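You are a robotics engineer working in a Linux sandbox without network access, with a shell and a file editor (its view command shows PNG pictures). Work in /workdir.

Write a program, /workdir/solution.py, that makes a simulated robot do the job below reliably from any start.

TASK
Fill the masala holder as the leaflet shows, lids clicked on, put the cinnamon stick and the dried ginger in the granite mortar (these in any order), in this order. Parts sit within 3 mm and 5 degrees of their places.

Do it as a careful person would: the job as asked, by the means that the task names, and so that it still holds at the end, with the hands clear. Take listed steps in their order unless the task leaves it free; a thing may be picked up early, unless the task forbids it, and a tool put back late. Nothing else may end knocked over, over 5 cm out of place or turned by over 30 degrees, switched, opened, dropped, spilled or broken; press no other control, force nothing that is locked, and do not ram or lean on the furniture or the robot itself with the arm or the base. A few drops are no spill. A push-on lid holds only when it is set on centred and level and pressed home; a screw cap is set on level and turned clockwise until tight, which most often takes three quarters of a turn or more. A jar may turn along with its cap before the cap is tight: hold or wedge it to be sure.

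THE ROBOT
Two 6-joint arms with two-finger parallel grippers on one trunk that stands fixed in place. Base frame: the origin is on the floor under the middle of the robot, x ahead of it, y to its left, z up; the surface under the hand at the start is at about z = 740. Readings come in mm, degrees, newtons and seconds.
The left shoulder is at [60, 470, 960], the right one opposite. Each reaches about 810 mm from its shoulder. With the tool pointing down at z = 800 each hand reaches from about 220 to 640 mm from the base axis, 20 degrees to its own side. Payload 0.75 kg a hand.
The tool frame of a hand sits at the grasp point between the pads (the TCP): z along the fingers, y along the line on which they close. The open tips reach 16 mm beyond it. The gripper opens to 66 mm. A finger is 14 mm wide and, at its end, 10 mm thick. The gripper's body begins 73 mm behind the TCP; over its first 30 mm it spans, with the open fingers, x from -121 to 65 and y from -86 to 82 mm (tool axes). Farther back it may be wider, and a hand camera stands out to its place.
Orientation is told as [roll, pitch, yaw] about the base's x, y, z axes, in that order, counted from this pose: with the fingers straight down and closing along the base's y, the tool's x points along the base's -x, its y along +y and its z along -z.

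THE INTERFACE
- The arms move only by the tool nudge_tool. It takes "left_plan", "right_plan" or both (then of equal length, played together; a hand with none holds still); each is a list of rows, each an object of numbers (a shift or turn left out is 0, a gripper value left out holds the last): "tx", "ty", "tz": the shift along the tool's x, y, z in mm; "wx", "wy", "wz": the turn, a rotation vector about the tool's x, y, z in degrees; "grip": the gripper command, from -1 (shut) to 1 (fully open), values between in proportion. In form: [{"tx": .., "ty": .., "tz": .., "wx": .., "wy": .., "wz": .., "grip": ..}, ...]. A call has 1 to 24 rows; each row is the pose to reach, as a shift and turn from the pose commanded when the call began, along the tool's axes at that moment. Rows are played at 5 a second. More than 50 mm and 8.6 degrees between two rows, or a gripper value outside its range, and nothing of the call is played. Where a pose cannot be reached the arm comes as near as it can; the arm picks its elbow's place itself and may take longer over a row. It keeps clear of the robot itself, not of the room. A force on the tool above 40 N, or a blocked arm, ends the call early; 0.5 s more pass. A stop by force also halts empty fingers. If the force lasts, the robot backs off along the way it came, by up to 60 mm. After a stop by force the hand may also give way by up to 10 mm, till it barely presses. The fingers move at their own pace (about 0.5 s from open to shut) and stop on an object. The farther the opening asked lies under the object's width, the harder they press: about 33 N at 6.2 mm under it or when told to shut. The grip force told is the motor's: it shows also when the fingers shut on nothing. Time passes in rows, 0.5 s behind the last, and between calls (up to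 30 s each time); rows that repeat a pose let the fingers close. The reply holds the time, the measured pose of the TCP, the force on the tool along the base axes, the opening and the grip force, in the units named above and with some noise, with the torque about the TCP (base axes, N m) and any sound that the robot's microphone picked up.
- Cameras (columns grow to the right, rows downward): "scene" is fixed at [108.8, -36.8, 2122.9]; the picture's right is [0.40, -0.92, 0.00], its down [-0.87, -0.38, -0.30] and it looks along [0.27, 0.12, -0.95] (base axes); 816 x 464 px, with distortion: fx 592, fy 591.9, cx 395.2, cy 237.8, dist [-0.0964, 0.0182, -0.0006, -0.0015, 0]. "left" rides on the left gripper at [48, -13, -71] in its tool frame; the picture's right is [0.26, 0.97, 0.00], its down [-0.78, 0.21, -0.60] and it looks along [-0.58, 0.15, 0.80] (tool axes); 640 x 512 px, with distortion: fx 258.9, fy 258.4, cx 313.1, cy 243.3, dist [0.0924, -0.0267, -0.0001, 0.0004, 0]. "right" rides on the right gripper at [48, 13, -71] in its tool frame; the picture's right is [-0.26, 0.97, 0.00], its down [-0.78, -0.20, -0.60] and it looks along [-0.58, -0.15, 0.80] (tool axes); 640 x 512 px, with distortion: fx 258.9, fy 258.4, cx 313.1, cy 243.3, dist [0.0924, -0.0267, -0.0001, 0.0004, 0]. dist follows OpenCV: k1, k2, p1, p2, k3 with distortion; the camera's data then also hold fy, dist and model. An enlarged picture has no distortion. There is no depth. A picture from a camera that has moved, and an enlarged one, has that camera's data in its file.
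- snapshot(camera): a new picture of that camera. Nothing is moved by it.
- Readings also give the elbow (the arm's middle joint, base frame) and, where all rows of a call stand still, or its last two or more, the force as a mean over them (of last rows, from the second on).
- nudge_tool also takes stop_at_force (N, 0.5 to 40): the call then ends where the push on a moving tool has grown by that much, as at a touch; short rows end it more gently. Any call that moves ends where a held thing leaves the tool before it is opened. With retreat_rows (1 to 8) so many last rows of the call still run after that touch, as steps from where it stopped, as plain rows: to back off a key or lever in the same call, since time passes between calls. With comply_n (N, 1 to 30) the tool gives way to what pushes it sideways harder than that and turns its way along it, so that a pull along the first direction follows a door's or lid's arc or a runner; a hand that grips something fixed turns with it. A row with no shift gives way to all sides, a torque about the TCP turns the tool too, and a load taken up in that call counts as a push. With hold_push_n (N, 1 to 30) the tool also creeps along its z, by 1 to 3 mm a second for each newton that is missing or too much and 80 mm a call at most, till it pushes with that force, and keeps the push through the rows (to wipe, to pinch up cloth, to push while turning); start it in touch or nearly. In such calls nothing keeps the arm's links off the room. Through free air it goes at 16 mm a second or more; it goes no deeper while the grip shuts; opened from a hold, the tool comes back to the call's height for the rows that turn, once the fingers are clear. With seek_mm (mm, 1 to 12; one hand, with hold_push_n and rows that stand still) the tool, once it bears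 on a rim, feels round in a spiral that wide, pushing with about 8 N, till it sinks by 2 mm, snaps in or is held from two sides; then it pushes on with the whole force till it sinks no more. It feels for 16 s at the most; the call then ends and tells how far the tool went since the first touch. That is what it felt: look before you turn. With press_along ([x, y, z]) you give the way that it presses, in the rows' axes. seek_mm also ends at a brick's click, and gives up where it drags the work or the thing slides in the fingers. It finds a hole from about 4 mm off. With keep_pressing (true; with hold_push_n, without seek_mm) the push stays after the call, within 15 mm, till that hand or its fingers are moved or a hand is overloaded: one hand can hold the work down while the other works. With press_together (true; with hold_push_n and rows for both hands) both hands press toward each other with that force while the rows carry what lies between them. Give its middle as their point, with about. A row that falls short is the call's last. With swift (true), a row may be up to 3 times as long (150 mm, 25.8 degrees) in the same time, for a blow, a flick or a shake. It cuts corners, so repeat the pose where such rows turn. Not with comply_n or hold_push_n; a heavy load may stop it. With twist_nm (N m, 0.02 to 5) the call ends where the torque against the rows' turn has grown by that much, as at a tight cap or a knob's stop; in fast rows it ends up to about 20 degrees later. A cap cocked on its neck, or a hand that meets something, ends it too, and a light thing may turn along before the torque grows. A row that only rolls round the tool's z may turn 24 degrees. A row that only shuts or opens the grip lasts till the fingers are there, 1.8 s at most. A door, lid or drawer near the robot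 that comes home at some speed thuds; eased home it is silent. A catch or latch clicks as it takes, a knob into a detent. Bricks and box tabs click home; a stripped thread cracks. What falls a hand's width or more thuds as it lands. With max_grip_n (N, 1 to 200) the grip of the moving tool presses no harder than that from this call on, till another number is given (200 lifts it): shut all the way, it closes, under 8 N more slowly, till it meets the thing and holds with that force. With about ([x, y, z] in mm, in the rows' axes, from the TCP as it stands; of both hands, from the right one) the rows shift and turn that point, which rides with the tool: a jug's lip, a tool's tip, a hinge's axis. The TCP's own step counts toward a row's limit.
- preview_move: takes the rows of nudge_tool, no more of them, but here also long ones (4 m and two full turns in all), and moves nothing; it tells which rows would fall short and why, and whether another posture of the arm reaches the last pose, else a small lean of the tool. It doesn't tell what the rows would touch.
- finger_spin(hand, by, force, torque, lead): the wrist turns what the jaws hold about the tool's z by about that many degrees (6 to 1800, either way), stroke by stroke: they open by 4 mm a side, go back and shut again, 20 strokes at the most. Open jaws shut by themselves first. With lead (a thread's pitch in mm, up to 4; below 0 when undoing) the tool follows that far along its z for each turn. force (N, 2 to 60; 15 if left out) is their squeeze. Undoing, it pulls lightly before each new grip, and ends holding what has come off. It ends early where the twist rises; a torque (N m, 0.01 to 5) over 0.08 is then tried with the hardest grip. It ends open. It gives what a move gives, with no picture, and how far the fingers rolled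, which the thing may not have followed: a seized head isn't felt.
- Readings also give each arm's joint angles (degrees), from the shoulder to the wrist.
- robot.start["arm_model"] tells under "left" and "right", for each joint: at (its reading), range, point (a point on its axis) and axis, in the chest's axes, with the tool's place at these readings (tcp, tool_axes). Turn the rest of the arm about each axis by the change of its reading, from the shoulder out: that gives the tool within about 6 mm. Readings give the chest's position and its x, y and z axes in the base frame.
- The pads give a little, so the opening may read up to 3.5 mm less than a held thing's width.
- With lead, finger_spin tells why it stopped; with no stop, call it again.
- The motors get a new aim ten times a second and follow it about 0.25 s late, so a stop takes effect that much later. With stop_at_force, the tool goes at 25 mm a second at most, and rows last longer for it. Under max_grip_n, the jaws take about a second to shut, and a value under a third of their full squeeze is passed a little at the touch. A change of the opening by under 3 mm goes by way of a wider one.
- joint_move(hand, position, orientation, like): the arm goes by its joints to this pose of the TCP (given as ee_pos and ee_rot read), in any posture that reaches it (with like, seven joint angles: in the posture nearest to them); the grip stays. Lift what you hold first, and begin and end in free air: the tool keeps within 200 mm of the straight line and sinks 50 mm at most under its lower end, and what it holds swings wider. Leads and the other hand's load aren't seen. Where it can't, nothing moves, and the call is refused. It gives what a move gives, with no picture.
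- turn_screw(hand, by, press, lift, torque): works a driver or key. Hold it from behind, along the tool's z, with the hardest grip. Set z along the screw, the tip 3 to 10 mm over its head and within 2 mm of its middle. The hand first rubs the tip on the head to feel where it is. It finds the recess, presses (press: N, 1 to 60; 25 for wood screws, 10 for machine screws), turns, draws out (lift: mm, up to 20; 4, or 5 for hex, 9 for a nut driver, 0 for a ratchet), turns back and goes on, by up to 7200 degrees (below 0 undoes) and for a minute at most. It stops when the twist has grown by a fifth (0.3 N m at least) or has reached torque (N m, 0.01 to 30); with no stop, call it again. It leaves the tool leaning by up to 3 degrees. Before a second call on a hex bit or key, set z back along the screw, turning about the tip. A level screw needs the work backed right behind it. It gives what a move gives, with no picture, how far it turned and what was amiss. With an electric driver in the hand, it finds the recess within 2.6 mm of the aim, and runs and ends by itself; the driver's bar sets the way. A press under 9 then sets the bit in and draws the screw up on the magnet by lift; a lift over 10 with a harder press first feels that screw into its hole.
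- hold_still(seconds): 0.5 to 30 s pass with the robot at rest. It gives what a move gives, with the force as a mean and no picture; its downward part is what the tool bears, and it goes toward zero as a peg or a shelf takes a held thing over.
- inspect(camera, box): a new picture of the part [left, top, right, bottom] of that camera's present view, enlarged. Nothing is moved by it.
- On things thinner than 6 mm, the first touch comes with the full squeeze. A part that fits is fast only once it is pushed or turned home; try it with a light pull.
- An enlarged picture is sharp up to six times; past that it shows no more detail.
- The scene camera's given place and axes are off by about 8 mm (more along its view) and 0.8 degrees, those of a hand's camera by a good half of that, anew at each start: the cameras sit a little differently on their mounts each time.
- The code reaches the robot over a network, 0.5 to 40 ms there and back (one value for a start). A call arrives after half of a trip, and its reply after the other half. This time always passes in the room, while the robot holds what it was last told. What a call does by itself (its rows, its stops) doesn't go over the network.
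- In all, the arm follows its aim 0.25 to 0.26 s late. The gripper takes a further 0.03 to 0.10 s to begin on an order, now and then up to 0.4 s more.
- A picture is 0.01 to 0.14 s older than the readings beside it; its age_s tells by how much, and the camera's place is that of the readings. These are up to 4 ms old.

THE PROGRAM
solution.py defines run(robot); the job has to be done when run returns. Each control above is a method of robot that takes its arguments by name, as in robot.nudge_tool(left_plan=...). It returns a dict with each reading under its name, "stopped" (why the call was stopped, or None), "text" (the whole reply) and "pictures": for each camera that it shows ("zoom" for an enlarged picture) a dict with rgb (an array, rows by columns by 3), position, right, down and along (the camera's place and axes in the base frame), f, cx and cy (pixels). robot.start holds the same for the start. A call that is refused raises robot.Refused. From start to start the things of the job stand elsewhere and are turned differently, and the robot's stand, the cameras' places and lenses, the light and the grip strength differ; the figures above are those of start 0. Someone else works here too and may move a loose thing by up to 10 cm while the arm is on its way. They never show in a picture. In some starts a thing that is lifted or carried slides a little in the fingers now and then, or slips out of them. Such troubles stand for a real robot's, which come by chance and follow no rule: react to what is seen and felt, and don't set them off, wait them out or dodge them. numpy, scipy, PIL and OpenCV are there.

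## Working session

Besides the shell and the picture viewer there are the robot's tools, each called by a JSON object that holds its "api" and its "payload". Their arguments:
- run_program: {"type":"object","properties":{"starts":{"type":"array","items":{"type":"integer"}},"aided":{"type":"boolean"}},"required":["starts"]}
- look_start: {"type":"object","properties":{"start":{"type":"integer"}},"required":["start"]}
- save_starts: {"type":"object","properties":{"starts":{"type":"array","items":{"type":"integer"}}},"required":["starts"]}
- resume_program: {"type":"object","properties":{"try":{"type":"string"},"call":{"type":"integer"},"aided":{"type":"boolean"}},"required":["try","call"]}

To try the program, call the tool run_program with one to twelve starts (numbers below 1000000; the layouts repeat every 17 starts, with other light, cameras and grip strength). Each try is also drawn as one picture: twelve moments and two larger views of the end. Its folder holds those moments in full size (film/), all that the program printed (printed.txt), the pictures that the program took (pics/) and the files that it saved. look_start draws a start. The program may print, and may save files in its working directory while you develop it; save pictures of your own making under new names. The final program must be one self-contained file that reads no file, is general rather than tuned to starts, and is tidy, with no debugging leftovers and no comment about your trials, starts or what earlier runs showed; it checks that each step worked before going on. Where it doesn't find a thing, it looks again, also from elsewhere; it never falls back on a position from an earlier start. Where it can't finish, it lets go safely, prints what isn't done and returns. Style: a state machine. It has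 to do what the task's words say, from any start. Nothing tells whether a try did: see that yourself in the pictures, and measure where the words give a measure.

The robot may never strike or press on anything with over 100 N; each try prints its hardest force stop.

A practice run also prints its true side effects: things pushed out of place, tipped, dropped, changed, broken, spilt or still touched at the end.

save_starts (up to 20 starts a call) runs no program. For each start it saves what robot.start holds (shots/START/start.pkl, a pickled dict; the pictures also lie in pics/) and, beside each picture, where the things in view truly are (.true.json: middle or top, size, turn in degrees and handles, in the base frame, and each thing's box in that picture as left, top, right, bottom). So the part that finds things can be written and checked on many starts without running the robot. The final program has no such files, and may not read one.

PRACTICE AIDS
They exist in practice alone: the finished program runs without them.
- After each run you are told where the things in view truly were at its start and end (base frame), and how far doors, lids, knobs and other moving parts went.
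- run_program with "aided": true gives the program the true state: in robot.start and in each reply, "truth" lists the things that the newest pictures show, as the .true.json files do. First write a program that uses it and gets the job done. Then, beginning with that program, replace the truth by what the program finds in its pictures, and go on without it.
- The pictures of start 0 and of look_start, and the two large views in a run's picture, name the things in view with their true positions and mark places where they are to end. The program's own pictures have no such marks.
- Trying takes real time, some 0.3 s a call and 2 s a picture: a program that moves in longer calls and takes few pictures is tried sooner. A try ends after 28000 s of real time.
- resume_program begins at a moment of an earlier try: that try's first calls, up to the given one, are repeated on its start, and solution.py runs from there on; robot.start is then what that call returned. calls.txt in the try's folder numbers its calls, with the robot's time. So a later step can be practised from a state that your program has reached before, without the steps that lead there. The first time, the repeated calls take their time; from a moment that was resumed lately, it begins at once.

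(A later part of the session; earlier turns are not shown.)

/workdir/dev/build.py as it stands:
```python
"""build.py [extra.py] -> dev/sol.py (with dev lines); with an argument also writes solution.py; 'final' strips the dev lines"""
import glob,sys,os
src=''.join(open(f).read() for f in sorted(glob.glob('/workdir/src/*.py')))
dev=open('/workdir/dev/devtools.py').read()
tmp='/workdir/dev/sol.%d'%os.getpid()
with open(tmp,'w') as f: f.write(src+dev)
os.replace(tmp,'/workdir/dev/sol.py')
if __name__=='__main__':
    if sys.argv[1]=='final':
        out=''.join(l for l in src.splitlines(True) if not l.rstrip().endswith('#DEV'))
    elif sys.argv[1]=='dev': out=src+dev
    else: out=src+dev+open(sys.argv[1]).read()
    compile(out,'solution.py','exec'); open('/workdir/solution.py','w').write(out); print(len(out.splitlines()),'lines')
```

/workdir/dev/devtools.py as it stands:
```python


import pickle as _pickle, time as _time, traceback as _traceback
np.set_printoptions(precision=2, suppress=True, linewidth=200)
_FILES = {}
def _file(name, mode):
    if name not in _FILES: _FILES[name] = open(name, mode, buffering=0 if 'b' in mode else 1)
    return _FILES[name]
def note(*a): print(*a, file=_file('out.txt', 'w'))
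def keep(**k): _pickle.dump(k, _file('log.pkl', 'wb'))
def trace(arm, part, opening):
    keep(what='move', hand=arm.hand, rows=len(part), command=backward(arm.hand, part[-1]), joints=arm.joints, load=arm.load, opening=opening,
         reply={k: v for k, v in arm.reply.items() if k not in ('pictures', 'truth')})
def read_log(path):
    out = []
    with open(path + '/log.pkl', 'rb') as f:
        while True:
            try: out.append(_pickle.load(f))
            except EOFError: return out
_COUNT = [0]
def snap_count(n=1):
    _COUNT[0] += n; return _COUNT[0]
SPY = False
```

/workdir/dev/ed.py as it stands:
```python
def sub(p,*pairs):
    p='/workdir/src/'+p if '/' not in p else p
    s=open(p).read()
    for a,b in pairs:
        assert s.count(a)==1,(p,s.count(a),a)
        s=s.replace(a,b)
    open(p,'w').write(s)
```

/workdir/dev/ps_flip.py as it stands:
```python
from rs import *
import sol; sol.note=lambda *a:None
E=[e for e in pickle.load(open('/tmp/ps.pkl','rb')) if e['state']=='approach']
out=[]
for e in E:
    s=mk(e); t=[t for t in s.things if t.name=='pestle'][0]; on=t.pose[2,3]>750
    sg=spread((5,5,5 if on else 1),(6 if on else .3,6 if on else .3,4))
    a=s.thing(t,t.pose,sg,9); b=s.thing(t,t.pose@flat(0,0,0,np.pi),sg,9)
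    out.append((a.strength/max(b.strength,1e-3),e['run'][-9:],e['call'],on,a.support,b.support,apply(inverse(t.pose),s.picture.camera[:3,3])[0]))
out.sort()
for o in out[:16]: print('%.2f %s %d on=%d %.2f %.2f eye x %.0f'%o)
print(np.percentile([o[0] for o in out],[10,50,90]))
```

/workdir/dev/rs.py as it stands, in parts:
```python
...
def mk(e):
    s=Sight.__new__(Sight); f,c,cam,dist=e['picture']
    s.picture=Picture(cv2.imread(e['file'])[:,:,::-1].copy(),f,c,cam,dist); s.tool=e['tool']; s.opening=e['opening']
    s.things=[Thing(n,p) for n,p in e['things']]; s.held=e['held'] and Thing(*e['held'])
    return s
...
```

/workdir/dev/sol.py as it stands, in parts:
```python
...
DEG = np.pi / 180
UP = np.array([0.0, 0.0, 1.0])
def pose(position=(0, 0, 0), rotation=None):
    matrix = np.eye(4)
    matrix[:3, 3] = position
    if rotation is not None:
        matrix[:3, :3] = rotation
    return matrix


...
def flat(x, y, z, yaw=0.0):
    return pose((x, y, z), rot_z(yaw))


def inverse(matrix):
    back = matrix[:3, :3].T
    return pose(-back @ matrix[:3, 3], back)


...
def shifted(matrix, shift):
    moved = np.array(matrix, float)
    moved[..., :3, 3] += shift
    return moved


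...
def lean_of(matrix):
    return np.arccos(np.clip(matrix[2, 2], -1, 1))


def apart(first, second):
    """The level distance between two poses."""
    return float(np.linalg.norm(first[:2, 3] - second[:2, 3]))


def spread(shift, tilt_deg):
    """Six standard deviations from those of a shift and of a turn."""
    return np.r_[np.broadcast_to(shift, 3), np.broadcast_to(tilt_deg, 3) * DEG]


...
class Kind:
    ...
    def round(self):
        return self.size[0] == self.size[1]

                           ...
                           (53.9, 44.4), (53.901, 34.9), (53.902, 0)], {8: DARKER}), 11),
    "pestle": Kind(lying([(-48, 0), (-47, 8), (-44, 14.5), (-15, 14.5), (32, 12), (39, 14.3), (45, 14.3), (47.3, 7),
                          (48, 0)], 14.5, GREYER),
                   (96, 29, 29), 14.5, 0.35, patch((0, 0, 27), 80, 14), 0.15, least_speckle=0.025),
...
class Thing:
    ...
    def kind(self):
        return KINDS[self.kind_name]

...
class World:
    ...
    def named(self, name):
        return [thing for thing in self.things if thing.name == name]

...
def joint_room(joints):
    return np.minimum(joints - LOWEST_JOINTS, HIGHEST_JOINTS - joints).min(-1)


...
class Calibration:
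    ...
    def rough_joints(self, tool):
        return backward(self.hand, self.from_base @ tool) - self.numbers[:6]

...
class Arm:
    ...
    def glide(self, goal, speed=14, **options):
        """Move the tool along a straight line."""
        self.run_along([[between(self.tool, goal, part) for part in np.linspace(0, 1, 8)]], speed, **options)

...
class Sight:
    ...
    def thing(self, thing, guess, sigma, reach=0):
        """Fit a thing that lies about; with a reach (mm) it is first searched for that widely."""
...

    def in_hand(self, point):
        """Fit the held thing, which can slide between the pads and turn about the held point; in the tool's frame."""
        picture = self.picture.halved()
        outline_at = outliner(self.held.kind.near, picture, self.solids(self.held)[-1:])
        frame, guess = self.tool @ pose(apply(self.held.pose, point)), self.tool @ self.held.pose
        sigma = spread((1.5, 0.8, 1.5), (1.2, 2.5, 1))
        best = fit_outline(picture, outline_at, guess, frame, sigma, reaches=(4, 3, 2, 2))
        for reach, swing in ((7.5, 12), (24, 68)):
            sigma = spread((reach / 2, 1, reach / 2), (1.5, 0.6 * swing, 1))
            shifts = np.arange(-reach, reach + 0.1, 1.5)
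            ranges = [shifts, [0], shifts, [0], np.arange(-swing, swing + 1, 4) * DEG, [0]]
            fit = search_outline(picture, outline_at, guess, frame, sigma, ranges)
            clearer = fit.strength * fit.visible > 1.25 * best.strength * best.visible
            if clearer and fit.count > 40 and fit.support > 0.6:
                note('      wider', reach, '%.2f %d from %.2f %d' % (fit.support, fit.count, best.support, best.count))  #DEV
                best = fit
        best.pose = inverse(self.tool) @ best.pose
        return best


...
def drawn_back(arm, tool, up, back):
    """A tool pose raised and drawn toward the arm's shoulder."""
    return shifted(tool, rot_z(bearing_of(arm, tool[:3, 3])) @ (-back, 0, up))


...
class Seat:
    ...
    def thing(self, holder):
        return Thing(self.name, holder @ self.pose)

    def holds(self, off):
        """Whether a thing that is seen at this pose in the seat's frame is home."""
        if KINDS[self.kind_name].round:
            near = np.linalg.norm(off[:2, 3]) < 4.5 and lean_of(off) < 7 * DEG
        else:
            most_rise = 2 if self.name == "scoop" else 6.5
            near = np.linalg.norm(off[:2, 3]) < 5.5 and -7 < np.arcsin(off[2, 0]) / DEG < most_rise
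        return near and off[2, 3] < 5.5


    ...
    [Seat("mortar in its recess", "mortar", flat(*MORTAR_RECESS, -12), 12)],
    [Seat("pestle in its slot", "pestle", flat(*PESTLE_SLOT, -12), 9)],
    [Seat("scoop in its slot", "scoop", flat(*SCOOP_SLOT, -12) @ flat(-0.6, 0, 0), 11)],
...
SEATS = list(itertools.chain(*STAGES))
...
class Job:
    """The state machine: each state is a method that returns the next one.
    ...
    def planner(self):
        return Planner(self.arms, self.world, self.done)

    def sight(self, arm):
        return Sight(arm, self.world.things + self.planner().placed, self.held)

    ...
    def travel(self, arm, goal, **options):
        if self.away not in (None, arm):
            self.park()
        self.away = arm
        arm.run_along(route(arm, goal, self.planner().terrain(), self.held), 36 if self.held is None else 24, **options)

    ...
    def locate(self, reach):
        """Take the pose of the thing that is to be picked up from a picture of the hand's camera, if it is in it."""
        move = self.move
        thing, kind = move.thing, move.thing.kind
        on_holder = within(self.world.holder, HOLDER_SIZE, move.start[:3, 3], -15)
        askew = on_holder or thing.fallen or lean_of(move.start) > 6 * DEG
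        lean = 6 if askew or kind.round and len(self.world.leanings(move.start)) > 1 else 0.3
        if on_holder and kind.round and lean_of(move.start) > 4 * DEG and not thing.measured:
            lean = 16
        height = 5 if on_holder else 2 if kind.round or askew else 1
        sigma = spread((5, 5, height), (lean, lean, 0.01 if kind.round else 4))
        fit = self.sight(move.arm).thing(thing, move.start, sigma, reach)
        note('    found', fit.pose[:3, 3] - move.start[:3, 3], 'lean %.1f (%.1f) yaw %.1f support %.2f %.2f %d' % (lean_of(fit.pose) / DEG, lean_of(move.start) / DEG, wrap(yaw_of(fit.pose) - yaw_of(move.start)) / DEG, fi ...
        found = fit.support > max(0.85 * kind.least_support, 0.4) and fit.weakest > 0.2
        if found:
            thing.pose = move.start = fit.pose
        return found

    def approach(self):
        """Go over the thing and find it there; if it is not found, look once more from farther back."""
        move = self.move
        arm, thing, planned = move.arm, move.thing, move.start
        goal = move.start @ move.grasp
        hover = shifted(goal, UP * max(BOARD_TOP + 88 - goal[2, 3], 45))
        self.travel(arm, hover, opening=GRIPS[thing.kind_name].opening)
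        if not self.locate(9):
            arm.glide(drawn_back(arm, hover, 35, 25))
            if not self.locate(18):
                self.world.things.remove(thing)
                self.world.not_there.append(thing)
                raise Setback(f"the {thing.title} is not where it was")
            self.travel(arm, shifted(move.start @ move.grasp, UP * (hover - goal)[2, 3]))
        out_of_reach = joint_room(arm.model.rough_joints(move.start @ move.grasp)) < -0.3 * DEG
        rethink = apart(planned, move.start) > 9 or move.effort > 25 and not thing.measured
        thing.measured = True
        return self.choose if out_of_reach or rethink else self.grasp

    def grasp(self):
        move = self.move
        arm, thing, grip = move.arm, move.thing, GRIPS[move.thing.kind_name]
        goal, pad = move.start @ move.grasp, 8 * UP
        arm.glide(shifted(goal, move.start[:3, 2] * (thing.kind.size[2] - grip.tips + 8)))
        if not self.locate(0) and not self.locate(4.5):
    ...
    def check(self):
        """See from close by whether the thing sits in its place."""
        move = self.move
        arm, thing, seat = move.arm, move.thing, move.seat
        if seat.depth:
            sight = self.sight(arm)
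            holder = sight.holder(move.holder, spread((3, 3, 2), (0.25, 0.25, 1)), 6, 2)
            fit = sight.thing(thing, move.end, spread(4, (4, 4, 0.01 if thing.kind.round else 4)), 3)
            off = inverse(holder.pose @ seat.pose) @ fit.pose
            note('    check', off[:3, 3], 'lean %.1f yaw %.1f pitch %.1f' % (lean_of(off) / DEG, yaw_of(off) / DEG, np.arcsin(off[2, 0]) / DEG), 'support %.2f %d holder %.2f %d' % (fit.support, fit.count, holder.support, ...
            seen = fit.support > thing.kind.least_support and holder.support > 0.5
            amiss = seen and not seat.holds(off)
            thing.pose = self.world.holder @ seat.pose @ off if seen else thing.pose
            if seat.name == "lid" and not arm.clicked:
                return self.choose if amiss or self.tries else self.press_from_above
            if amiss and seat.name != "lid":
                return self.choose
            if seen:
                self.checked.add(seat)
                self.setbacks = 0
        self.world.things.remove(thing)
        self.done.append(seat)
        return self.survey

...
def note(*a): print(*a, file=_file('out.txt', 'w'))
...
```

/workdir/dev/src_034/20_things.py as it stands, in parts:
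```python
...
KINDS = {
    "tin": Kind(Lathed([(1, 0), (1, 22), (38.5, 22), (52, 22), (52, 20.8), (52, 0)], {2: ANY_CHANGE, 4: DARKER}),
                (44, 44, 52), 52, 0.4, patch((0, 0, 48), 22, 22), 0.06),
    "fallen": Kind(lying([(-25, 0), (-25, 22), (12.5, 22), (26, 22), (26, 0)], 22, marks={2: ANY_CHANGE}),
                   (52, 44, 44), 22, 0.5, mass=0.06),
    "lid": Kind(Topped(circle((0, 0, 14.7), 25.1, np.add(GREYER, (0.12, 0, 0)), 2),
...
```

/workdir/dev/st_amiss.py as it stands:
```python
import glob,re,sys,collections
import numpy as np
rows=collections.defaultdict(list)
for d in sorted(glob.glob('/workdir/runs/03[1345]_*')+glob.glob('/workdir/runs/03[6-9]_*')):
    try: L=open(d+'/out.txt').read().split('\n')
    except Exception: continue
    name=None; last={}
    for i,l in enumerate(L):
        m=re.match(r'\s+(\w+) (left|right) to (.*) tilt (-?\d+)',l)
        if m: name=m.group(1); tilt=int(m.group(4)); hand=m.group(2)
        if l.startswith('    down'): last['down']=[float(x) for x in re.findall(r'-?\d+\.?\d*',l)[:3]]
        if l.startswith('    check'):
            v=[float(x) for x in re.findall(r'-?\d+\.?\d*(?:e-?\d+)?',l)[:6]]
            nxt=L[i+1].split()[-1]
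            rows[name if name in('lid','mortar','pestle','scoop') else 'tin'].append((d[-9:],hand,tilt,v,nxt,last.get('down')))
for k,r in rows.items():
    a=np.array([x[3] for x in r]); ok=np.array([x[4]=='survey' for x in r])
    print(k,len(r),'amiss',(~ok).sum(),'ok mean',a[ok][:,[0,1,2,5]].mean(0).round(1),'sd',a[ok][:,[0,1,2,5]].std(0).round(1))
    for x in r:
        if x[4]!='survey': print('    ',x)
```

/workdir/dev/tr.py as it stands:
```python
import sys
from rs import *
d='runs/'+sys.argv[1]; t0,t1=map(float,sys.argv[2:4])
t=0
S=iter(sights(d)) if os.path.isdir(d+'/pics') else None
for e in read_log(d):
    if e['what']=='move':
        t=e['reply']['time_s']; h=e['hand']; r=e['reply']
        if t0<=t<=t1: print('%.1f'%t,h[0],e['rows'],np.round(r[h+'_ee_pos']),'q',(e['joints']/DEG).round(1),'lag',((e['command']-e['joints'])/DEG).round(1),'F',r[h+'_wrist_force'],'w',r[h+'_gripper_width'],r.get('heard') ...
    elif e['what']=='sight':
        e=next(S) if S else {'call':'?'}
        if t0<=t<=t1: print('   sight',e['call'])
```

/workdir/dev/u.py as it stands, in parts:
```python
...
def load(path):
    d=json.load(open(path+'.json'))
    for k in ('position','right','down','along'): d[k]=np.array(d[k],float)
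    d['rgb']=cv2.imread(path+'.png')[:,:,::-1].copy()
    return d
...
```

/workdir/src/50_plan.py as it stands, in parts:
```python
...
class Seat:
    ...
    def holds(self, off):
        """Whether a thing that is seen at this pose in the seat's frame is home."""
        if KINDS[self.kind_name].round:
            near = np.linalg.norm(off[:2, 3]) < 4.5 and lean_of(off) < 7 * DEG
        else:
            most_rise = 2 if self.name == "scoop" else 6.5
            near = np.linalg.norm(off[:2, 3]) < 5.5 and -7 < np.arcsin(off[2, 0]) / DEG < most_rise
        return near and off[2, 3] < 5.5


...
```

```bash
cd /workdir; cp -r src dev/src_036; cat > dev/e13.py <<'E'
from ed import sub
sub('20_things.py',
 ('''[(-48, 0), (-47, 8), (-44, 14.5), (-15, 14.5), (32, 12), (39, 14.3), (45, 14.3), (47.3, 7),
                          (48, 0)]''','''[(-48, 0), (-47, 8), (-44, 14.5), (-9, 14.6), (32, 12.1), (39, 14.3), (45, 14.1),
                          (47.3, 7), (48, 0)]'''))
sub('45_sight.py',
 ('''    def in_hand(self, point):''','''    def either_way(self, thing, guess, sigma, reach):
        """The same, but the pestle, whose ends look much alike, is also tried the other way round."""
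        yaws = (0, np.pi) if thing.name == "pestle" else (0,)
        fits = [self.thing(thing, guess @ flat(0, 0, 0, yaw), sigma, reach) for yaw in yaws]
        note('      either way', *['%.2f' % fit.strength for fit in fits]) if len(fits) > 1 else None  #DEV
        return fits[-1] if fits[-1].strength > 1.12 * fits[0].strength else fits[0]

    def in_seat(self, thing, seat):
        """Fit a thing that has been put at this pose.

        The slot's rim would mislead a fit of the pestle's height; if it lay on the rim, its ends would be seen off.
        """
        if thing.name == "pestle":
            return self.either_way(thing, seat, spread((4, 2, 0.01), (0.01, 0.01, 2)), 9)
        return self.thing(thing, seat, spread(4, (4, 4, 0.01 if thing.kind.round else 4)), 3)

    def in_hand(self, point):'''))
sub('50_plan.py',
 ('''            most_rise = 2 if self.name == "scoop" else 6.5
            near = np.linalg.norm(off[:2, 3]) < 5.5 and -7 < np.arcsin(off[2, 0]) / DEG < most_rise
''','''            near = np.linalg.norm(off[:2, 3]) < 5.5 and -7 < np.arcsin(off[2, 0]) / DEG < 2 and off[0, 0] > 0
'''))
sub('60_job.py',
 ('''        fit = self.sight(move.arm).thing(thing, move.start, sigma, reach)
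''','''        sight = self.sight(move.arm)
        fit = (sight.thing if thing.measured else sight.either_way)(thing, move.start, sigma, reach)
'''),
 ('''        if not self.locate(9):
            arm.glide(drawn_back(arm, hover, 35, 25))
''','''        at_once = self.locate(9)
        if not at_once:
            arm.glide(drawn_back(arm, hover, 35, 25))
'''),
 ('''            self.travel(arm, shifted(move.start @ move.grasp, UP * (hover - goal)[2, 3]))
        out_of_reach = joint_room(arm.model.rough_joints(move.start @ move.grasp)) < -0.3 * DEG
        rethink = apart(planned, move.start) > 9 or move.effort > 25 and not thing.measured
        thing.measured = True
        return self.choose if out_of_reach or rethink else self.grasp
''','''        out_of_reach = joint_room(arm.model.rough_joints(move.start @ move.grasp)) < -0.3 * DEG
        elsewhere = apart(planned, move.start) > 9 or planned[:3, 0] @ move.start[:3, 0] < 0
        awkward = move.effort > 25 and not thing.measured
        thing.measured = True
        if out_of_reach or elsewhere or awkward:
            return self.choose
        if not at_once:
            self.travel(arm, shifted(move.start @ move.grasp, UP * (hover - goal)[2, 3]))
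        return self.grasp
'''),
 ('''            fit = sight.thing(thing, move.end, spread(4, (4, 4, 0.01 if thing.kind.round else 4)), 3)
''','''            fit = sight.in_seat(thing, move.end)
'''))
E
./py dev/e13.py; python dev/build.py dev
cat > dev/ps_check2.py <<'E'
from rs import *
import sol; sol.note=lambda *a:None
R=pickle.load(open('/tmp/ps_check.pkl','rb')); seat=[s for s in SEATS if s.name=='pestle'][0]
A=[]; rng=np.random.default_rng(0)
for e,h,*_ in R:
    s=mk(e); t=[t for t in s.things if t.name=='pestle'][0]; end=h@seat.pose; row=[]
    for shift,yaw in (((0,0,rng.normal()*0.7),0),((6.5,0,0),0),((-6.5,0,0),0),((0,0,0),np.pi)):
        g=end@flat(*shift,yaw); f=s.in_seat(t,g); off=inverse(end@flat(shift[0],0,0,yaw))@f.pose
        row+=[off[0,3],off[1,3],f.support,seat.holds(off)]
    free=inverse(end)@s.thing(t,end,spread(4,4),3).pose
    A.append(row+[free[2,3],np.arcsin(free[2,0])/DEG])
A=np.array(A)
for i,n in enumerate(('home','+6.5','-6.5','flipped')):
    a=A[:,4*i:4*i+4]; print(n,'x %.1f sd %.1f (%.1f %.1f) y %.1f sd %.1f'%(a[:,0].mean(),a[:,0].std(),a[:,0].min(),a[:,0].max(),a[:,1].mean(),a[:,1].std()),'max xy %.1f'%np.hypot(a[:,0],a[:,1]).max(),'support %.2f min %.2f'%(a[:,2].mean(),a[:,2].min()),'holds',int(a[:,3].sum()),len(a))
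print('free z,pitch',A[:,-2:].mean(0),A[:,-2:].std(0))
E
./py dev/ps_check2.py & ./py dev/ps_flip.py | sed -n '1,6p;$p'; wait
```

```text
2623 lines
0.80 start1055 672 on=1 0.65 0.75 eye x -59
1.07 8_start33 596 on=0 0.53 0.51 eye x 77
1.15 start1004 612 on=0 0.57 0.50 eye x 42
1.16 5_start44 454 on=0 0.61 0.53 eye x 47
1.16 start1034 532 on=0 0.58 0.53 eye x 48
1.16 5_start50 448 on=0 0.54 0.47 eye x 57
[1.21 1.48 1.89]
home x -0.2 sd 1.5 (-2.8 2.9) y -0.1 sd 1.3 max xy 3.6 support 0.79 min 0.51 holds 73 73
+6.5 x -6.5 sd 1.3 (-9.0 -3.8) y -0.1 sd 1.3 max xy 9.0 support 0.79 min 0.50 holds 16 73
-6.5 x 6.0 sd 1.3 (3.4 9.2) y -0.0 sd 1.3 max xy 9.2 support 0.78 min 0.50 holds 23 73
flipped x 0.2 sd 1.4 (-2.7 2.7) y 0.1 sd 1.3 max xy 3.6 support 0.79 min 0.51 holds 2 73
free z,pitch [1.58 1.15] [1.17 2.  ]
```

```bash
cd /workdir; cp dev/src_036/20_things.py src/20_things.py; grep -h -A14 'scoop \(left\|right\) to scoop' runs/03[1345]_*/out.txt >/dev/null; cat > /tmp/x.py <<'E'
exec(open('/workdir/dev/st_amiss.py').read().split('for k,r')[0])
a=np.array([x[3] for x in rows['scoop'] if x[4]=='survey']); print(np.sort(np.hypot(a[:,0],a[:,1]))[-6:].round(1), np.sort(a[:,5])[[0,1,2,-3,-2,-1]])
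E
./py /tmp/x.py
cat > dev/e13b.py <<'E'
from ed import sub
sub('50_plan.py',
 ('''        if KINDS[self.kind_name].round:
            near = np.linalg.norm(off[:2, 3]) < 4.5 and lean_of(off) < 7 * DEG
        else:
            near = np.linalg.norm(off[:2, 3]) < 5.5 and -7 < np.arcsin(off[2, 0]) / DEG < 2 and off[0, 0] > 0
        return near and off[2, 3] < 5.5
''','''        if KINDS[self.kind_name].round:
            level = lean_of(off) < 7 * DEG
        else:
            level = -7 < np.arcsin(off[2, 0]) / DEG < 2 and off[0, 0] > 0
        return level and np.linalg.norm(off[:2, 3]) < 4.5 and off[2, 3] < 5.5
'''))
E
./py dev/e13b.py; python dev/build.py dev; ./py dev/ps_check2.py
```

```text
[2.5 2.6 2.6 3.  3.  3. ] [-4.5  -3.4  -3.2   0.98  0.98  1.5 ]
2623 lines
home x -0.2 sd 1.6 (-3.1 3.1) y -0.0 sd 1.4 max xy 3.8 support 0.70 min 0.42 holds 73 73
+6.5 x -6.0 sd 2.5 (-9.1 2.4) y -0.0 sd 1.4 max xy 9.1 support 0.70 min 0.46 holds 8 73
-6.5 x 6.0 sd 1.3 (3.3 9.1) y -0.0 sd 1.4 max xy 9.2 support 0.69 min 0.45 holds 5 73
flipped x 0.3 sd 1.4 (-2.7 3.0) y 0.0 sd 1.4 max xy 3.6 support 0.70 min 0.50 holds 4 73
free z,pitch [2.76 1.7 ] [1.38 2.36]
```

```bash
cd /workdir; cat > dev/x_flip.py <<'E'


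_choose = Job.choose
def choose(self):
    if not getattr(self, 'flipped', 0) and self.planner().due and self.planner().due[0].name == 'pestle':
        self.flipped = 1
        for thing in self.world.named('pestle'):
            thing.pose = thing.pose @ flat(0, 0, 0, np.pi)
            note('    FLIPPED on purpose')
    return _choose(self)
Job.choose = choose
E
python dev/build.py dev/x_flip.py
```

```text
2634 lines
```

{"api": "run_program", "payload": {"starts": [1120,1116,1122,1126,1127,1128,1131,1132,1134,1129]}}

```text
start 1120: the program ran to its end; ended at 999 s after 707 calls; force stops 0; side effects: none; picture: runs/037_start1120/film.png
truly, at the start (base frame, mm): teak masala holder middle [447.0, -32.0, 756.0], turned -90.0 degrees; clove tin middle [280.0, 130.0, 772.0], turned -56.0 degrees; cardamom tin middle [594.0, 93.0, 772.0], turned -94.0 degrees; pepper tin middle [414.0, 396.0, 771.0], turned 88.0 degrees; tea leaf tin middle [507.0, 401.0, 770.0], turned 101.0 degrees; granite mortar middle [410.0, -395.0, 773.0], turned 38.0 degrees; granite pestle middle [520.0, -312.0, 760.0], turned -90.0 degrees; wooden scoop middle [318.0, -243.0, 755.0], turned 175.0 degrees; steel tin lid middle [653.0, 184.0, 747.0], turned -114.0 degrees; steel tin lid middle [496.0, 318.0, 753.0], turned -87.0 degrees; steel tin lid middle [304.0, 353.0, 753.0], turned -100.0 degrees; steel tin lid middle [588.0, 301.0, 753.0], turned -87.0 degrees; cinnamon stick middle [601.0, -43.0, 754.0], turned 11.0 degrees; dried ginger middle [299.0, -182.0, 754.0], turned -126.0 degrees; cream work board middle [432.0, -32.0, 745.0], turned -90.0 degrees
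truly, at the end (base frame, mm): teak masala holder middle [447.0, -32.0, 756.0], turned -90.0 degrees; clove tin middle [512.0, 89.0, 780.0], turned -69.0 degrees; cardamom tin middle [514.0, 8.0, 780.0], turned -103.0 degrees; pepper tin middle [514.0, -72.0, 780.0], turned 53.0 degrees; tea leaf tin middle [514.0, -152.0, 780.0], turned -14.0 degrees; granite mortar middle [401.0, 53.0, 781.0], turned -24.0 degrees; granite pestle middle [426.0, -106.0, 768.0], turned -89.0 degrees; wooden scoop middle [373.0, -106.0, 763.0], turned -90.0 degrees; steel tin lid middle [514.0, -72.0, 803.0], turned -116.0 degrees; steel tin lid middle [512.0, 89.0, 803.0], turned -108.0 degrees; steel tin lid middle [514.0, -152.0, 803.0], turned -170.0 degrees; steel tin lid middle [514.0, 8.0, 803.0], turned -105.0 degrees; cinnamon stick middle [402.0, 53.0, 779.0], turned 130.0 degrees; dried ginger middle [404.0, 51.0, 795.0], turned -52.0 degrees
Setback: the pepper tin is not where it was

start 1116: the program ran to its end; ended at 990 s after 683 calls; force stops 0; side effects: none; picture: runs/037_start1116/film.png
truly, at the start (base frame, mm): teak masala holder middle [494.0, 2.0, 756.0], turned -91.0 degrees; clove tin middle [423.0, 272.0, 772.0], turned 155.0 degrees; cardamom tin middle [346.0, 218.0, 772.0], turned -18.0 degrees; pepper tin middle [522.0, 234.0, 772.0], turned 180.0 degrees; tea leaf tin middle [657.0, 154.0, 772.0], turned -131.0 degrees; granite mortar middle [323.0, -263.0, 773.0], turned -9.0 degrees; granite pestle middle [562.0, -279.0, 760.0], turned -91.0 degrees; wooden scoop middle [615.0, -290.0, 755.0], turned -93.0 degrees; steel tin lid middle [562.0, 425.0, 753.0], turned 153.0 degrees; steel tin lid middle [418.0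, 429.0, 753.0], turned -7.0 degrees; steel tin lid middle [597.0, 249.0, 753.0], turned 94.0 degrees; steel tin lid middle [650.0, 57.0, 753.0], turned -175.0 degrees; cinnamon stick middle [312.0, 0.0, 754.0], turned -141.0 degrees; dried ginger middle [637.0, -80.0, 754.0], turned 21.0 degrees; cream work board middle [479.0, 2.0, 745.0], turned -91.0 degrees
truly, at the end (base frame, mm): teak masala holder middle [493.0, 1.0, 756.0], turned -91.0 degrees; clove tin middle [561.0, 121.0, 780.0], turned 152.0 degrees; cardamom tin middle [559.0, 40.0, 780.0], turned -97.0 degrees; pepper tin middle [557.0, -40.0, 780.0], turned 81.0 degrees; tea leaf tin middle [556.0, -119.0, 780.0], turned -88.0 degrees; granite mortar middle [447.0, 88.0, 781.0], turned -76.0 degrees; granite pestle middle [469.0, -72.0, 768.0], turned -91.0 degrees; wooden scoop middle [418.0, -72.0, 763.0], turned -91.0 degrees; steel tin lid middle [556.0, -119.0, 803.0], turned 62.0 degrees; steel tin lid middle [561.0, 121.0, 803.0], turned -94.0 degrees; steel tin lid middle [559.0, 40.0, 803.0], turned 75.0 degrees; steel tin lid middle [557.0, -40.0, 803.0], turned -131.0 degrees; cinnamon stick middle [448.0, 87.0, 779.0], turned -44.0 degrees; dried ginger middle [448.0, 88.0, 795.0], turned 136.0 degrees

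start 1122: the program ran to its end; ended at 780 s after 524 calls; force stops 0; side effects: none; picture: runs/037_start1122/film.png
truly, at the start (base frame, mm): teak masala holder middle [499.0, 66.0, 756.0], turned -90.0 degrees; clove tin middle [389.0, 362.0, 772.0], turned -88.0 degrees; cardamom tin middle [310.0, 316.0, 772.0], turned 137.0 degrees; pepper tin middle [567.0, 404.0, 772.0], turned -119.0 degrees; tea leaf tin middle [318.0, 58.0, 772.0], turned -107.0 degrees; granite mortar middle [452.0, -243.0, 773.0], turned 107.0 degrees; granite pestle middle [571.0, -214.0, 760.0], turned -90.0 degrees; wooden scoop middle [321.0, -157.0, 755.0], turned -95.0 degrees; steel tin lid middle [654.0, 162.0, 753.0], turned 120.0 degrees; steel tin lid middle [444.0, 501.0, 751.0], turned -99.0 degrees; steel tin lid middle [652.0, 403.0, 753.0], turned 110.0 degrees; steel tin lid middle [558.0, 564.0, 747.0], turned -8.0 degrees; cinnamon stick middle [584.0, 295.0, 754.0], turned 70.0 degrees; dried ginger middle [335.0, 166.0, 754.0], turned -42.0 degrees; cream work board middle [484.0, 66.0, 745.0], turned -90.0 degrees
truly, at the end (base frame, mm): teak masala holder middle [497.0, 67.0, 756.0], turned -90.0 degrees; clove tin middle [563.0, 186.0, 780.0], turned -98.0 degrees; cardamom tin middle [563.0, 106.0, 780.0], turned 73.0 degrees; pepper tin middle [562.0, 27.0, 780.0], turned 168.0 degrees; tea leaf tin middle [562.0, -54.0, 780.0], turned -130.0 degrees; granite mortar middle [452.0, 152.0, 781.0], turned 46.0 degrees; granite pestle middle [476.0, -9.0, 768.0], turned -90.0 degrees; wooden scoop middle [422.0, -10.0, 763.0], turned -91.0 degrees; steel tin lid middle [562.0, -54.0, 803.0], turned 107.0 degrees; steel tin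 lid middle [563.0, 186.0, 803.0], turned -160.0 degrees; steel tin lid middle [562.0, 27.0, 803.0], turned 75.0 degrees; steel tin lid middle [563.0, 106.0, 803.0], turned -55.0 degrees; cinnamon stick middle [452.0, 151.0, 779.0], turned -38.0 degrees; dried ginger middle [454.0, 150.0, 795.0], turned -40.0 degrees

start 1126: the program ran to its end; ended at 946 s after 618 calls; force stops 0; side effects: none; picture: runs/037_start1126/film.png
truly, at the start (base frame, mm): teak masala holder middle [461.0, 61.0, 756.0], turned -87.0 degrees; clove tin middle [349.0, 466.0, 772.0], turned 38.0 degrees; cardamom tin middle [347.0, 332.0, 772.0], turned 25.0 degrees; pepper tin middle [308.0, 203.0, 772.0], turned 162.0 degrees; tea leaf tin middle [553.0, 353.0, 772.0], turned 49.0 degrees; granite mortar middle [388.0, -180.0, 773.0], turned -88.0 degrees; granite pestle middle [546.0, -215.0, 760.0], turned -87.0 degrees; wooden scoop middle [325.0, -278.0, 755.0], turned -149.0 degrees; steel tin lid middle [546.0, 522.0, 747.0], turned -4.0 degrees; steel tin lid middle [633.0, 184.0, 752.0], turned -58.0 degrees; steel tin lid middle [428.0, 469.0, 753.0], turned -84.0 degrees; steel tin lid middle [627.0, 273.0, 752.0], turned -30.0 degrees; cinnamon stick middle [466.0, -141.0, 754.0], turned 138.0 degrees; dried ginger middle [283.0, -38.0, 754.0], turned 45.0 degrees; cream work board middle [446.0, 61.0, 745.0], turned -87.0 degrees
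truly, at the end (base frame, mm): teak masala holder middle [465.0, 62.0, 756.0], turned -86.0 degrees; clove tin middle [522.0, 185.0, 780.0], turned -2.0 degrees; cardamom tin middle [528.0, 107.0, 780.0], turned 4.0 degrees; pepper tin middle [533.0, 26.0, 780.0], turned 109.0 degrees; tea leaf tin middle [538.0, -54.0, 780.0], turned 16.0 degrees; granite mortar middle [414.0, 143.0, 781.0], turned 23.0 degrees; granite pestle middle [446.0, -13.0, 768.0], turned -86.0 degrees; wooden scoop middle [397.0, -19.0, 763.0], turned -86.0 degrees; steel tin lid middle [538.0, -54.0, 803.0], turned -157.0 degrees; steel tin lid middle [522.0, 185.0, 803.0], turned -65.0 degrees; steel tin lid middle [528.0, 107.0, 803.0], turned -121.0 degrees; steel tin lid middle [533.0, 26.0, 803.0], turned -45.0 degrees; cinnamon stick middle [413.0, 142.0, 779.0], turned -41.0 degrees; dried ginger middle [413.0, 142.0, 795.0], turned -46.0 degrees
Setback: the tea tin is not where it was

start 1127: the program ran to its end; ended at 874 s after 556 calls; force stops 0; side effects: none; picture: runs/037_start1127/film.png
truly, at the start (base frame, mm): teak masala holder middle [497.0, 68.0, 756.0], turned -90.0 degrees; clove tin middle [572.0, 501.0, 770.0], turned 171.0 degrees; cardamom tin middle [335.0, 298.0, 772.0], turned 130.0 degrees; pepper tin middle [625.0, 296.0, 772.0], turned -132.0 degrees; tea leaf tin middle [344.0, 214.0, 772.0], turned 3.0 degrees; granite mortar middle [452.0, -177.0, 773.0], turned 90.0 degrees; granite pestle middle [570.0, -212.0, 760.0], turned -90.0 degrees; wooden scoop middle [406.0, -286.0, 755.0], turned -118.0 degrees; steel tin lid middle [721.0, 365.0, 747.0], turned -57.0 degrees; steel tin lid middle [612.0, 405.0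, 753.0], turned 117.0 degrees; steel tin lid middle [507.0, 507.0, 751.0], turned -178.0 degrees; steel tin lid middle [376.0, 449.0, 753.0], turned -95.0 degrees; cinnamon stick middle [341.0, -161.0, 754.0], turned -45.0 degrees; dried ginger middle [328.0, -60.0, 754.0], turned 140.0 degrees; cream work board middle [482.0, 68.0, 745.0], turned -90.0 degrees
truly, at the end (base frame, mm): teak masala holder middle [495.0, 69.0, 756.0], turned -90.0 degrees; clove tin middle [562.0, 188.0, 780.0], turned 130.0 degrees; cardamom tin middle [561.0, 110.0, 780.0], turned 146.0 degrees; pepper tin middle [560.0, 30.0, 780.0], turned -145.0 degrees; tea leaf tin middle [561.0, -51.0, 780.0], turned -25.0 degrees; granite mortar middle [449.0, 154.0, 781.0], turned 91.0 degrees; granite pestle middle [474.0, -7.0, 768.0], turned -90.0 degrees; wooden scoop middle [421.0, -8.0, 763.0], turned -90.0 degrees; steel tin lid middle [561.0, -51.0, 803.0], turned -84.0 degrees; steel tin lid middle [560.0, 30.0, 803.0], turned 102.0 degrees; steel tin lid middle [561.0, 110.0, 803.0], turned 125.0 degrees; steel tin lid middle [562.0, 188.0, 803.0], turned -120.0 degrees; cinnamon stick middle [449.0, 153.0, 779.0], turned -39.0 degrees; dried ginger middle [450.0, 153.0, 795.0], turned 133.0 degrees
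Setback: the lid is not where it was

start 1128: the program ran to its end; ended at 966 s after 629 calls; force stops 0; side effects: none; picture: runs/037_start1128/film.png
truly, at the start (base frame, mm): teak masala holder middle [547.0, 18.0, 756.0], turned -90.0 degrees; clove tin middle [366.0, 191.0, 772.0], turned -140.0 degrees; cardamom tin middle [554.0, 423.0, 772.0], turned 83.0 degrees; pepper tin middle [479.0, 374.0, 772.0], turned 61.0 degrees; tea leaf tin middle [763.0, 362.0, 766.0], turned 40.0 degrees; granite mortar middle [495.0, -351.0, 773.0], turned -81.0 degrees; granite pestle middle [620.0, -262.0, 760.0], turned -90.0 degrees; wooden scoop middle [521.0, -241.0, 755.0], turned 135.0 degrees; steel tin lid middle [701.0, 469.0, 747.0], turned -23.0 degrees; steel tin lid middle [545.0, 268.0, 753.0], turned -163.0 degrees; steel tin lid middle [654.0, 360.0, 753.0], turned -33.0 degrees; steel tin lid middle [735.0, 227.0, 751.0], turned -151.0 degrees; cinnamon stick middle [404.0, 30.0, 754.0], turned 88.0 degrees; dried ginger middle [391.0, -77.0, 754.0], turned -102.0 degrees
truly, at the end (base frame, mm): teak masala holder middle [547.0, 18.0, 756.0], turned -90.0 degrees; clove tin middle [614.0, 137.0, 780.0], turned -99.0 degrees; cardamom tin middle [613.0, 58.0, 780.0], turned 121.0 degrees; pepper tin middle [611.0, -22.0, 780.0], turned -29.0 degrees; tea leaf tin middle [612.0, -102.0, 780.0], turned 23.0 degrees; granite mortar middle [501.0, 104.0, 781.0], turned 53.0 degrees; granite pestle middle [524.0, -57.0, 768.0], turned -89.0 degrees; wooden scoop middle [472.0, -56.0, 763.0], turned -90.0 degrees; steel tin lid middle [613.0, 58.0, 803.0], turned -41.0 degrees; steel tin lid middle [611.0, -22.0, 803.0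], turned 160.0 degrees; steel tin lid middle [612.0, -102.0, 803.0], turned -89.0 degrees; steel tin lid middle [614.0, 137.0, 803.0], turned 155.0 degrees; cinnamon stick middle [491.0, 92.0, 786.0], turned 140.0 degrees; dried ginger middle [501.0, 105.0, 779.0], turned -38.0 degrees

start 1131: the program ran to its end; ended at 912 s after 693 calls; force stops 0; side effects: none; picture: runs/037_start1131/film.png
truly, at the start (base frame, mm): teak masala holder middle [447.0, 68.0, 756.0], turned -90.0 degrees; clove tin middle [267.0, 461.0, 772.0], turned -105.0 degrees; cardamom tin middle [399.0, 506.0, 769.0], turned 19.0 degrees; pepper tin middle [281.0, 232.0, 772.0], turned -30.0 degrees; tea leaf tin middle [662.0, 174.0, 766.0], turned 45.0 degrees; granite mortar middle [299.0, -250.0, 773.0], turned -66.0 degrees; granite pestle middle [520.0, -212.0, 760.0], turned -90.0 degrees; wooden scoop middle [421.0, -282.0, 755.0], turned 149.0 degrees; steel tin lid middle [537.0, 542.0, 747.0], turned 145.0 degrees; steel tin lid middle [637.0, 81.0, 751.0], turned -42.0 degrees; steel tin lid middle [560.0, 362.0, 753.0], turned 123.0 degrees; steel tin lid middle [632.0, 268.0, 751.0], turned -12.0 degrees; cinnamon stick middle [279.0, 67.0, 754.0], turned 103.0 degrees; dried ginger middle [296.0, -29.0, 754.0], turned 113.0 degrees; cream work board middle [432.0, 68.0, 745.0], turned -90.0 degrees; leaflet middle [815.0, 62.0, 873.0], turned -90.0 degrees
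truly, at the end (base frame, mm): teak masala holder middle [450.0, 67.0, 756.0], turned -91.0 degrees; clove tin middle [518.0, 187.0, 780.0], turned -139.0 degrees; cardamom tin middle [516.0, 106.0, 780.0], turned -52.0 degrees; pepper tin middle [514.0, 26.0, 780.0], turned 42.0 degrees; tea leaf tin middle [515.0, -55.0, 780.0], turned -2.0 degrees; granite mortar middle [405.0, 151.0, 781.0], turned -107.0 degrees; granite pestle middle [428.0, -9.0, 768.0], turned -91.0 degrees; wooden scoop middle [374.0, -9.0, 763.0], turned -92.0 degrees; steel tin lid middle [516.0, 106.0, 803.0], turned 97.0 degrees; steel tin lid middle [518.0, 187.0, 803.0], turned -92.0 degrees; steel tin lid middle [514.0, 26.0, 803.0], turned 89.0 degrees; steel tin lid middle [515.0, -55.0, 803.0], turned -33.0 degrees; cinnamon stick middle [406.0, 152.0, 779.0], turned 138.0 degrees; dried ginger middle [404.0, 152.0, 795.0], turned 137.0 degrees
Setback: the tea tin is not where it was
Setback: the fingers do not get down beside the clove tin

start 1132: the program ran to its end; ended at 984 s after 638 calls; force stops 0; side effects: none; picture: runs/037_start1132/film.png
truly, at the start (base frame, mm): teak masala holder middle [553.0, -13.0, 756.0], turned -5.0 degrees; clove tin middle [562.0, 154.0, 772.0], turned 42.0 degrees; cardamom tin middle [658.0, 170.0, 772.0], turned -115.0 degrees; pepper tin middle [468.0, 263.0, 772.0], turned -168.0 degrees; tea leaf tin middle [716.0, 350.0, 766.0], turned 150.0 degrees; granite mortar middle [335.0, -270.0, 773.0], turned 170.0 degrees; granite pestle middle [570.0, -262.0, 760.0], turned -90.0 degrees; wooden scoop middle [454.0, -343.0, 755.0], turned 96.0 degrees; steel tin lid middle [335.0, 240.0, 753.0],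 turned 82.0 degrees; steel tin lid middle [397.0, 335.0, 753.0], turned -11.0 degrees; steel tin lid middle [643.0, 259.0, 753.0], turned -6.0 degrees; steel tin lid middle [460.0, 419.0, 753.0], turned 50.0 degrees; cinnamon stick middle [348.0, 172.0, 754.0], turned -79.0 degrees; dried ginger middle [516.0, -167.0, 754.0], turned 157.0 degrees; cream work board middle [482.0, 18.0, 745.0], turned -90.0 degrees
truly, at the end (base frame, mm): teak masala holder middle [511.0, -24.0, 756.0], turned 4.0 degrees; clove tin middle [386.0, 35.0, 780.0], turned 29.0 degrees; cardamom tin middle [467.0, 38.0, 780.0], turned -136.0 degrees; pepper tin middle [546.0, 45.0, 780.0], turned -143.0 degrees; tea leaf tin middle [628.0, 49.0, 780.0], turned 136.0 degrees; granite mortar middle [430.0, -76.0, 781.0], turned -179.0 degrees; granite pestle middle [586.0, -40.0, 768.0], turned 4.0 degrees; wooden scoop middle [591.0, -93.0, 763.0], turned 4.0 degrees; steel tin lid middle [386.0, 35.0, 803.0], turned 89.0 degrees; steel tin lid middle [467.0, 38.0, 803.0], turned -16.0 degrees; steel tin lid middle [628.0, 49.0, 803.0], turned 8.0 degrees; steel tin lid middle [546.0, 45.0, 803.0], turned 93.0 degrees; cinnamon stick middle [428.0, -77.0, 779.0], turned -60.0 degrees; dried ginger middle [429.0, -76.0, 795.0], turned -138.0 degrees
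Setback: stopped in row 9 (right hand): the held thing left the tool; the commanded pose is now the measured one

start 1134: the program ran to its end; ended at 790 s after 551 calls; force stops 0; side effects: none; picture: runs/037_start1134/film.png
truly, at the start (base frame, mm): teak masala holder middle [495.0, 4.0, 756.0], turned -91.0 degrees; clove tin middle [657.0, 144.0, 772.0], turned -134.0 degrees; cardamom tin middle [314.0, 166.0, 772.0], turned 57.0 degrees; pepper tin middle [337.0, 96.0, 772.0], turned 90.0 degrees; tea leaf tin middle [310.0, 354.0, 772.0], turned 128.0 degrees; granite mortar middle [448.0, -241.0, 773.0], turned 89.0 degrees; granite pestle middle [565.0, -277.0, 760.0], turned -91.0 degrees; wooden scoop middle [475.0, -362.0, 755.0], turned -141.0 degrees; steel tin lid middle [459.0, 347.0, 753.0], turned 85.0 degrees; steel tin lid middle [616.0, 226.0, 753.0], turned 40.0 degrees; steel tin lid middle [650.0, 424.0, 752.0], turned -139.0 degrees; steel tin lid middle [715.0, 258.0, 747.0], turned 9.0 degrees; cinnamon stick middle [427.0, 207.0, 754.0], turned 152.0 degrees; dried ginger middle [348.0, -3.0, 754.0], turned 11.0 degrees; cream work board middle [480.0, 4.0, 745.0], turned -91.0 degrees
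truly, at the end (base frame, mm): teak masala holder middle [494.0, 3.0, 756.0], turned -91.0 degrees; clove tin middle [562.0, 121.0, 780.0], turned -139.0 degrees; cardamom tin middle [560.0, 43.0, 780.0], turned 125.0 degrees; pepper tin middle [560.0, -37.0, 780.0], turned 78.0 degrees; tea leaf tin middle [557.0, -118.0, 780.0], turned 76.0 degrees; granite mortar middle [450.0, 87.0, 781.0], turned 66.0 degrees; granite pestle middle [471.0, -72.0, 768.0], turned -90.0 degrees; wooden scoop middle [418.0, -71.0, 763.0], turned -91.0 degrees; steel tin lid middle [562.0, 121.0, 803.0], turned 66.0 degrees; steel tin lid middle [557.0, -118.0, 803.0], turned 9.0 degrees; steel tin lid middle [560.0, 43.0, 803.0], turned 168.0 degrees; steel tin lid middle [560.0, -37.0, 803.0], turned -29.0 degrees; cinnamon stick middle [450.0, 87.0, 779.0], turned 137.0 degrees; dried ginger middle [450.0, 87.0, 795.0], turned -46.0 degrees

start 1129: the program ran to its end; ended at 928 s after 635 calls; force stops 0; side effects: none; picture: runs/037_start1129/film.png
truly, at the start (base frame, mm): teak masala holder middle [485.0, -75.0, 756.0], turned -90.0 degrees; clove tin middle [638.0, 48.0, 772.0], turned 157.0 degrees; cardamom tin middle [350.0, 146.0, 772.0], turned -95.0 degrees; pepper tin middle [358.0, 325.0, 772.0], turned 14.0 degrees; tea leaf tin middle [698.0, -172.0, 766.0], turned 91.0 degrees; granite mortar middle [466.0, -342.0, 773.0], turned -178.0 degrees; granite pestle middle [557.0, -355.0, 760.0], turned -90.0 degrees; wooden scoop middle [327.0, -284.0, 755.0], turned -51.0 degrees; steel tin lid middle [479.0, 326.0, 753.0], turned 48.0 degrees; steel tin lid middle [427.0, 240.0, 753.0], turned -73.0 degrees; steel tin lid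 middle [655.0, 330.0, 752.0], turned 31.0 degrees; steel tin lid middle [718.0, 175.0, 747.0], turned -46.0 degrees; cinnamon stick middle [321.0, -86.0, 754.0], turned -85.0 degrees; dried ginger middle [318.0, -140.0, 754.0], turned 150.0 degrees; cream work board middle [470.0, -75.0, 745.0], turned -90.0 degrees
truly, at the end (base frame, mm): teak masala holder middle [482.0, -79.0, 756.0], turned -91.0 degrees; clove tin middle [550.0, 41.0, 780.0], turned 121.0 degrees; cardamom tin middle [548.0, -39.0, 780.0], turned -118.0 degrees; pepper tin middle [547.0, -119.0, 780.0], turned -40.0 degrees; tea leaf tin middle [547.0, -200.0, 780.0], turned 156.0 degrees; granite mortar middle [438.0, 8.0, 781.0], turned -139.0 degrees; granite pestle middle [458.0, -153.0, 768.0], turned -91.0 degrees; wooden scoop middle [409.0, -153.0, 763.0], turned -91.0 degrees; steel tin lid middle [550.0, 41.0, 803.0], turned 86.0 degrees; steel tin lid middle [547.0, -119.0, 803.0], turned -87.0 degrees; steel tin lid middle [548.0, -39.0, 803.0], turned -19.0 degrees; steel tin lid middle [547.0, -200.0, 803.0], turned -172.0 degrees; cinnamon stick middle [437.0, 5.0, 793.0], turned -129.0 degrees; dried ginger middle [436.0, 8.0, 779.0], turned 50.0 degrees
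```

```bash
cd /workdir; for d in runs/037_*; do echo -n "${d: -4}: "; awk '/FLIPPED/{f=1} /scoop (left|right) to/{f=0} f' $d/out.txt | grep -E 'either|pestle (left|right)|check \[|SETBACK' | sed 's/  */ /g; s/ in its slot//; s/either way/ew/; s/lean.*pitch//; s/holder.*//; s/effort.*//; s/pestle //g' | cut -c1-70 | paste -sd'|'; done; echo; grep -n -B12 -A16 'do not get down' runs/037_start1131/out.txt | cut -c1-200 | sed 's/  */ /g'
```

```text
1116:  right to tilt 0 | ew 0.15 0.25| right to tilt 8 | ew 0.31 0.25| check [-2.2 -1.22 -0.85]  -0.0 support 0.52 70 
1120:  right to tilt 0 | ew 0.17 0.23| right to tilt 0 | ew 0.29 0.24| check [-2.07 1.77 -0.43]  0.0 support 0.51 66 
1122:  right to tilt -10 | ew 0.21 0.27| right to tilt 16 | ew 0.40 0.27| check [ 0.05 1.31 -0.65]  0.0 support 0.71 75 
1126:  right to tilt 8 | ew 0.18 0.32| right to tilt 16 | ew 0.51 0.28| check [-0.61 -1.56 0.08]  -0.0 support 0.78 86 
1127:  right to tilt -10 | ew 0.20 0.29| right to tilt 16 | ew 0.44 0.27| check [ 1.44 0.99 -0.43]  0.0 support 0.78 87 
1128:  right to None tilt -10 | ew 0.24 0.38| right to tilt 16 | ew 0.53 0.29| check [-0.36 -0.2 -0.49]  -0.0 support 0.82 90 
1129:  right to tilt 0 | ew 0.19 0.24| right to tilt 0 | ew 0.36 0.31| check [-1.64 -0.78 -0.48]  0.0 support 0.62 81 
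1131:  right to tilt 8 | ew 0.19 0.24| right to tilt 8 | ew 0.49 0.24| check [ 1.22 2.01 -0.38]  -0.0 support 0.89 97 
1132:  right to tilt 30 | ew 0.25 0.29| right to None tilt -10 | right to tilt 30 | ew 0.38 0.26| ew 0.40 0.30| check [-1.29 1.23 -0.38]  0.0 support 0.67 76 
1134:  right to tilt 0 | ew 0.17 0.28| right to tilt 8 | ew 0.30 0.23| check [-0.51 -0.96 -0.55]  0.1 support 0.56 76 

105- check [-3.4 -3.94 0.84] lean 5.0 yaw 48.5 pitch -4.9 support 0.72 121 holder 0.98 151 []
106- 372.1 choose
107- clove left to clove tin in its well tilt 8 effort 1.0 
108- 372.1 approach
109- found [15.16 -9.83 0.21] lean 18.0 (5.0) yaw -0.5 support 0.68 0.59 105
110- 377.7 choose
111- clove left to clove tin in its well tilt 0 effort 1.2 
112- 377.7 approach
113- found [6.02 3.35 1.92] lean 27.4 (18.0) yaw -3.6 support 0.53 0.32 80
114- 386.4 grasp
115- found [ 3.98 1.32 -1.76] lean 28.0 (27.4) yaw -1.5 support 0.42 0.27 70
116- at [-3.91 1.05 -5.61] dz 6.8 q2 37.2 q5 28.2
117:SETBACK Setback('the fingers do not get down beside the clove tin') 
118- 396.9 recover
119- 400.7 survey
120- 133 holder [442.33 68.85] -91.4 mor(288,-247,746/0) clo(508,185,755/4) lid(628,80,743/7) lid(625,267,744/9) lid(534,543,740/0) lid(555,361,746/0) pes(508,-212,746/0) sco(409,-280,746/0) cin(2
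121- 406.1 choose
122- clove left to clove tin in its well tilt 8 effort 1.1 
123- 406.1 approach
124- found [ 3.19 3.19 -1.43] lean 1.8 (3.7) yaw 0.0 support 0.73 0.66 122
125- 421.0 grasp
126- found [-1.16 -1.06 0.29] lean 0.2 (1.8) yaw 0.0 support 0.73 0.67 124
127- at [ 0.02 -0.26 1.71] dz -1.7 q2 43.1 q5 49.3
128- width 43.0 33.4
129- 428.1 carry
130- bent [0 0 0 0] dip 0 cost 3 plain 3
131- 431.2 aim
132- in hand [-0.18 0.04 0.05 0.2 -0.15 0.01] support 0.72 120 width 43.0
133- holder [-0.04 -0.83 0.13 -0.04 -0.05 0.05] support 1.00 161
```

```bash
cd /workdir; sed -n 88,104p runs/037_start1131/out.txt | cut -c1-150 | sed 's/  */ /g'; ./py dev/tr.py 037_start1131 365 422 | grep sight | tr '\n' ' '
```

```text
 329.6 approach
 found [-0.48 -2.09 0.1 ] lean 0.1 (0.0) yaw -0.0 support 0.78 0.73 130
 340.9 grasp
 found [0.02 0.14 0.31] lean 0.1 (0.1) yaw 0.0 support 0.79 0.73 131
 at [-1.17 0.26 -1.18] dz 1.2 q2 4.0 q5 22.3
 width 42.3 33.0
 347.0 carry
 bent [ -80 0 -160 160] dip 0 cost 913 plain 932
 357.8 aim
 in hand [ 1.19 0.14 -0.52 -0.01 0.24 -0. ] support 0.83 135 width 42.3
 holder [ 0.06 -0.53 0.6 0.04 -0.11 -0.06] support 0.97 137
 357.8 insert
 trimmed [ 0.3 0.6 11.7] 0.2 [0.5, 0.2, 0.4] []
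 entered [-1. -0.2 5.3] 0.2 [-2.2, 1.0, 1.2] []
 down [-0.5 0.2 -1.1] 0.2 [0.2, 0.6, 0.3] []
 368.4 release
 372.1 check
   sight 265    sight 267    sight 270    sight 272    sight 300 
```

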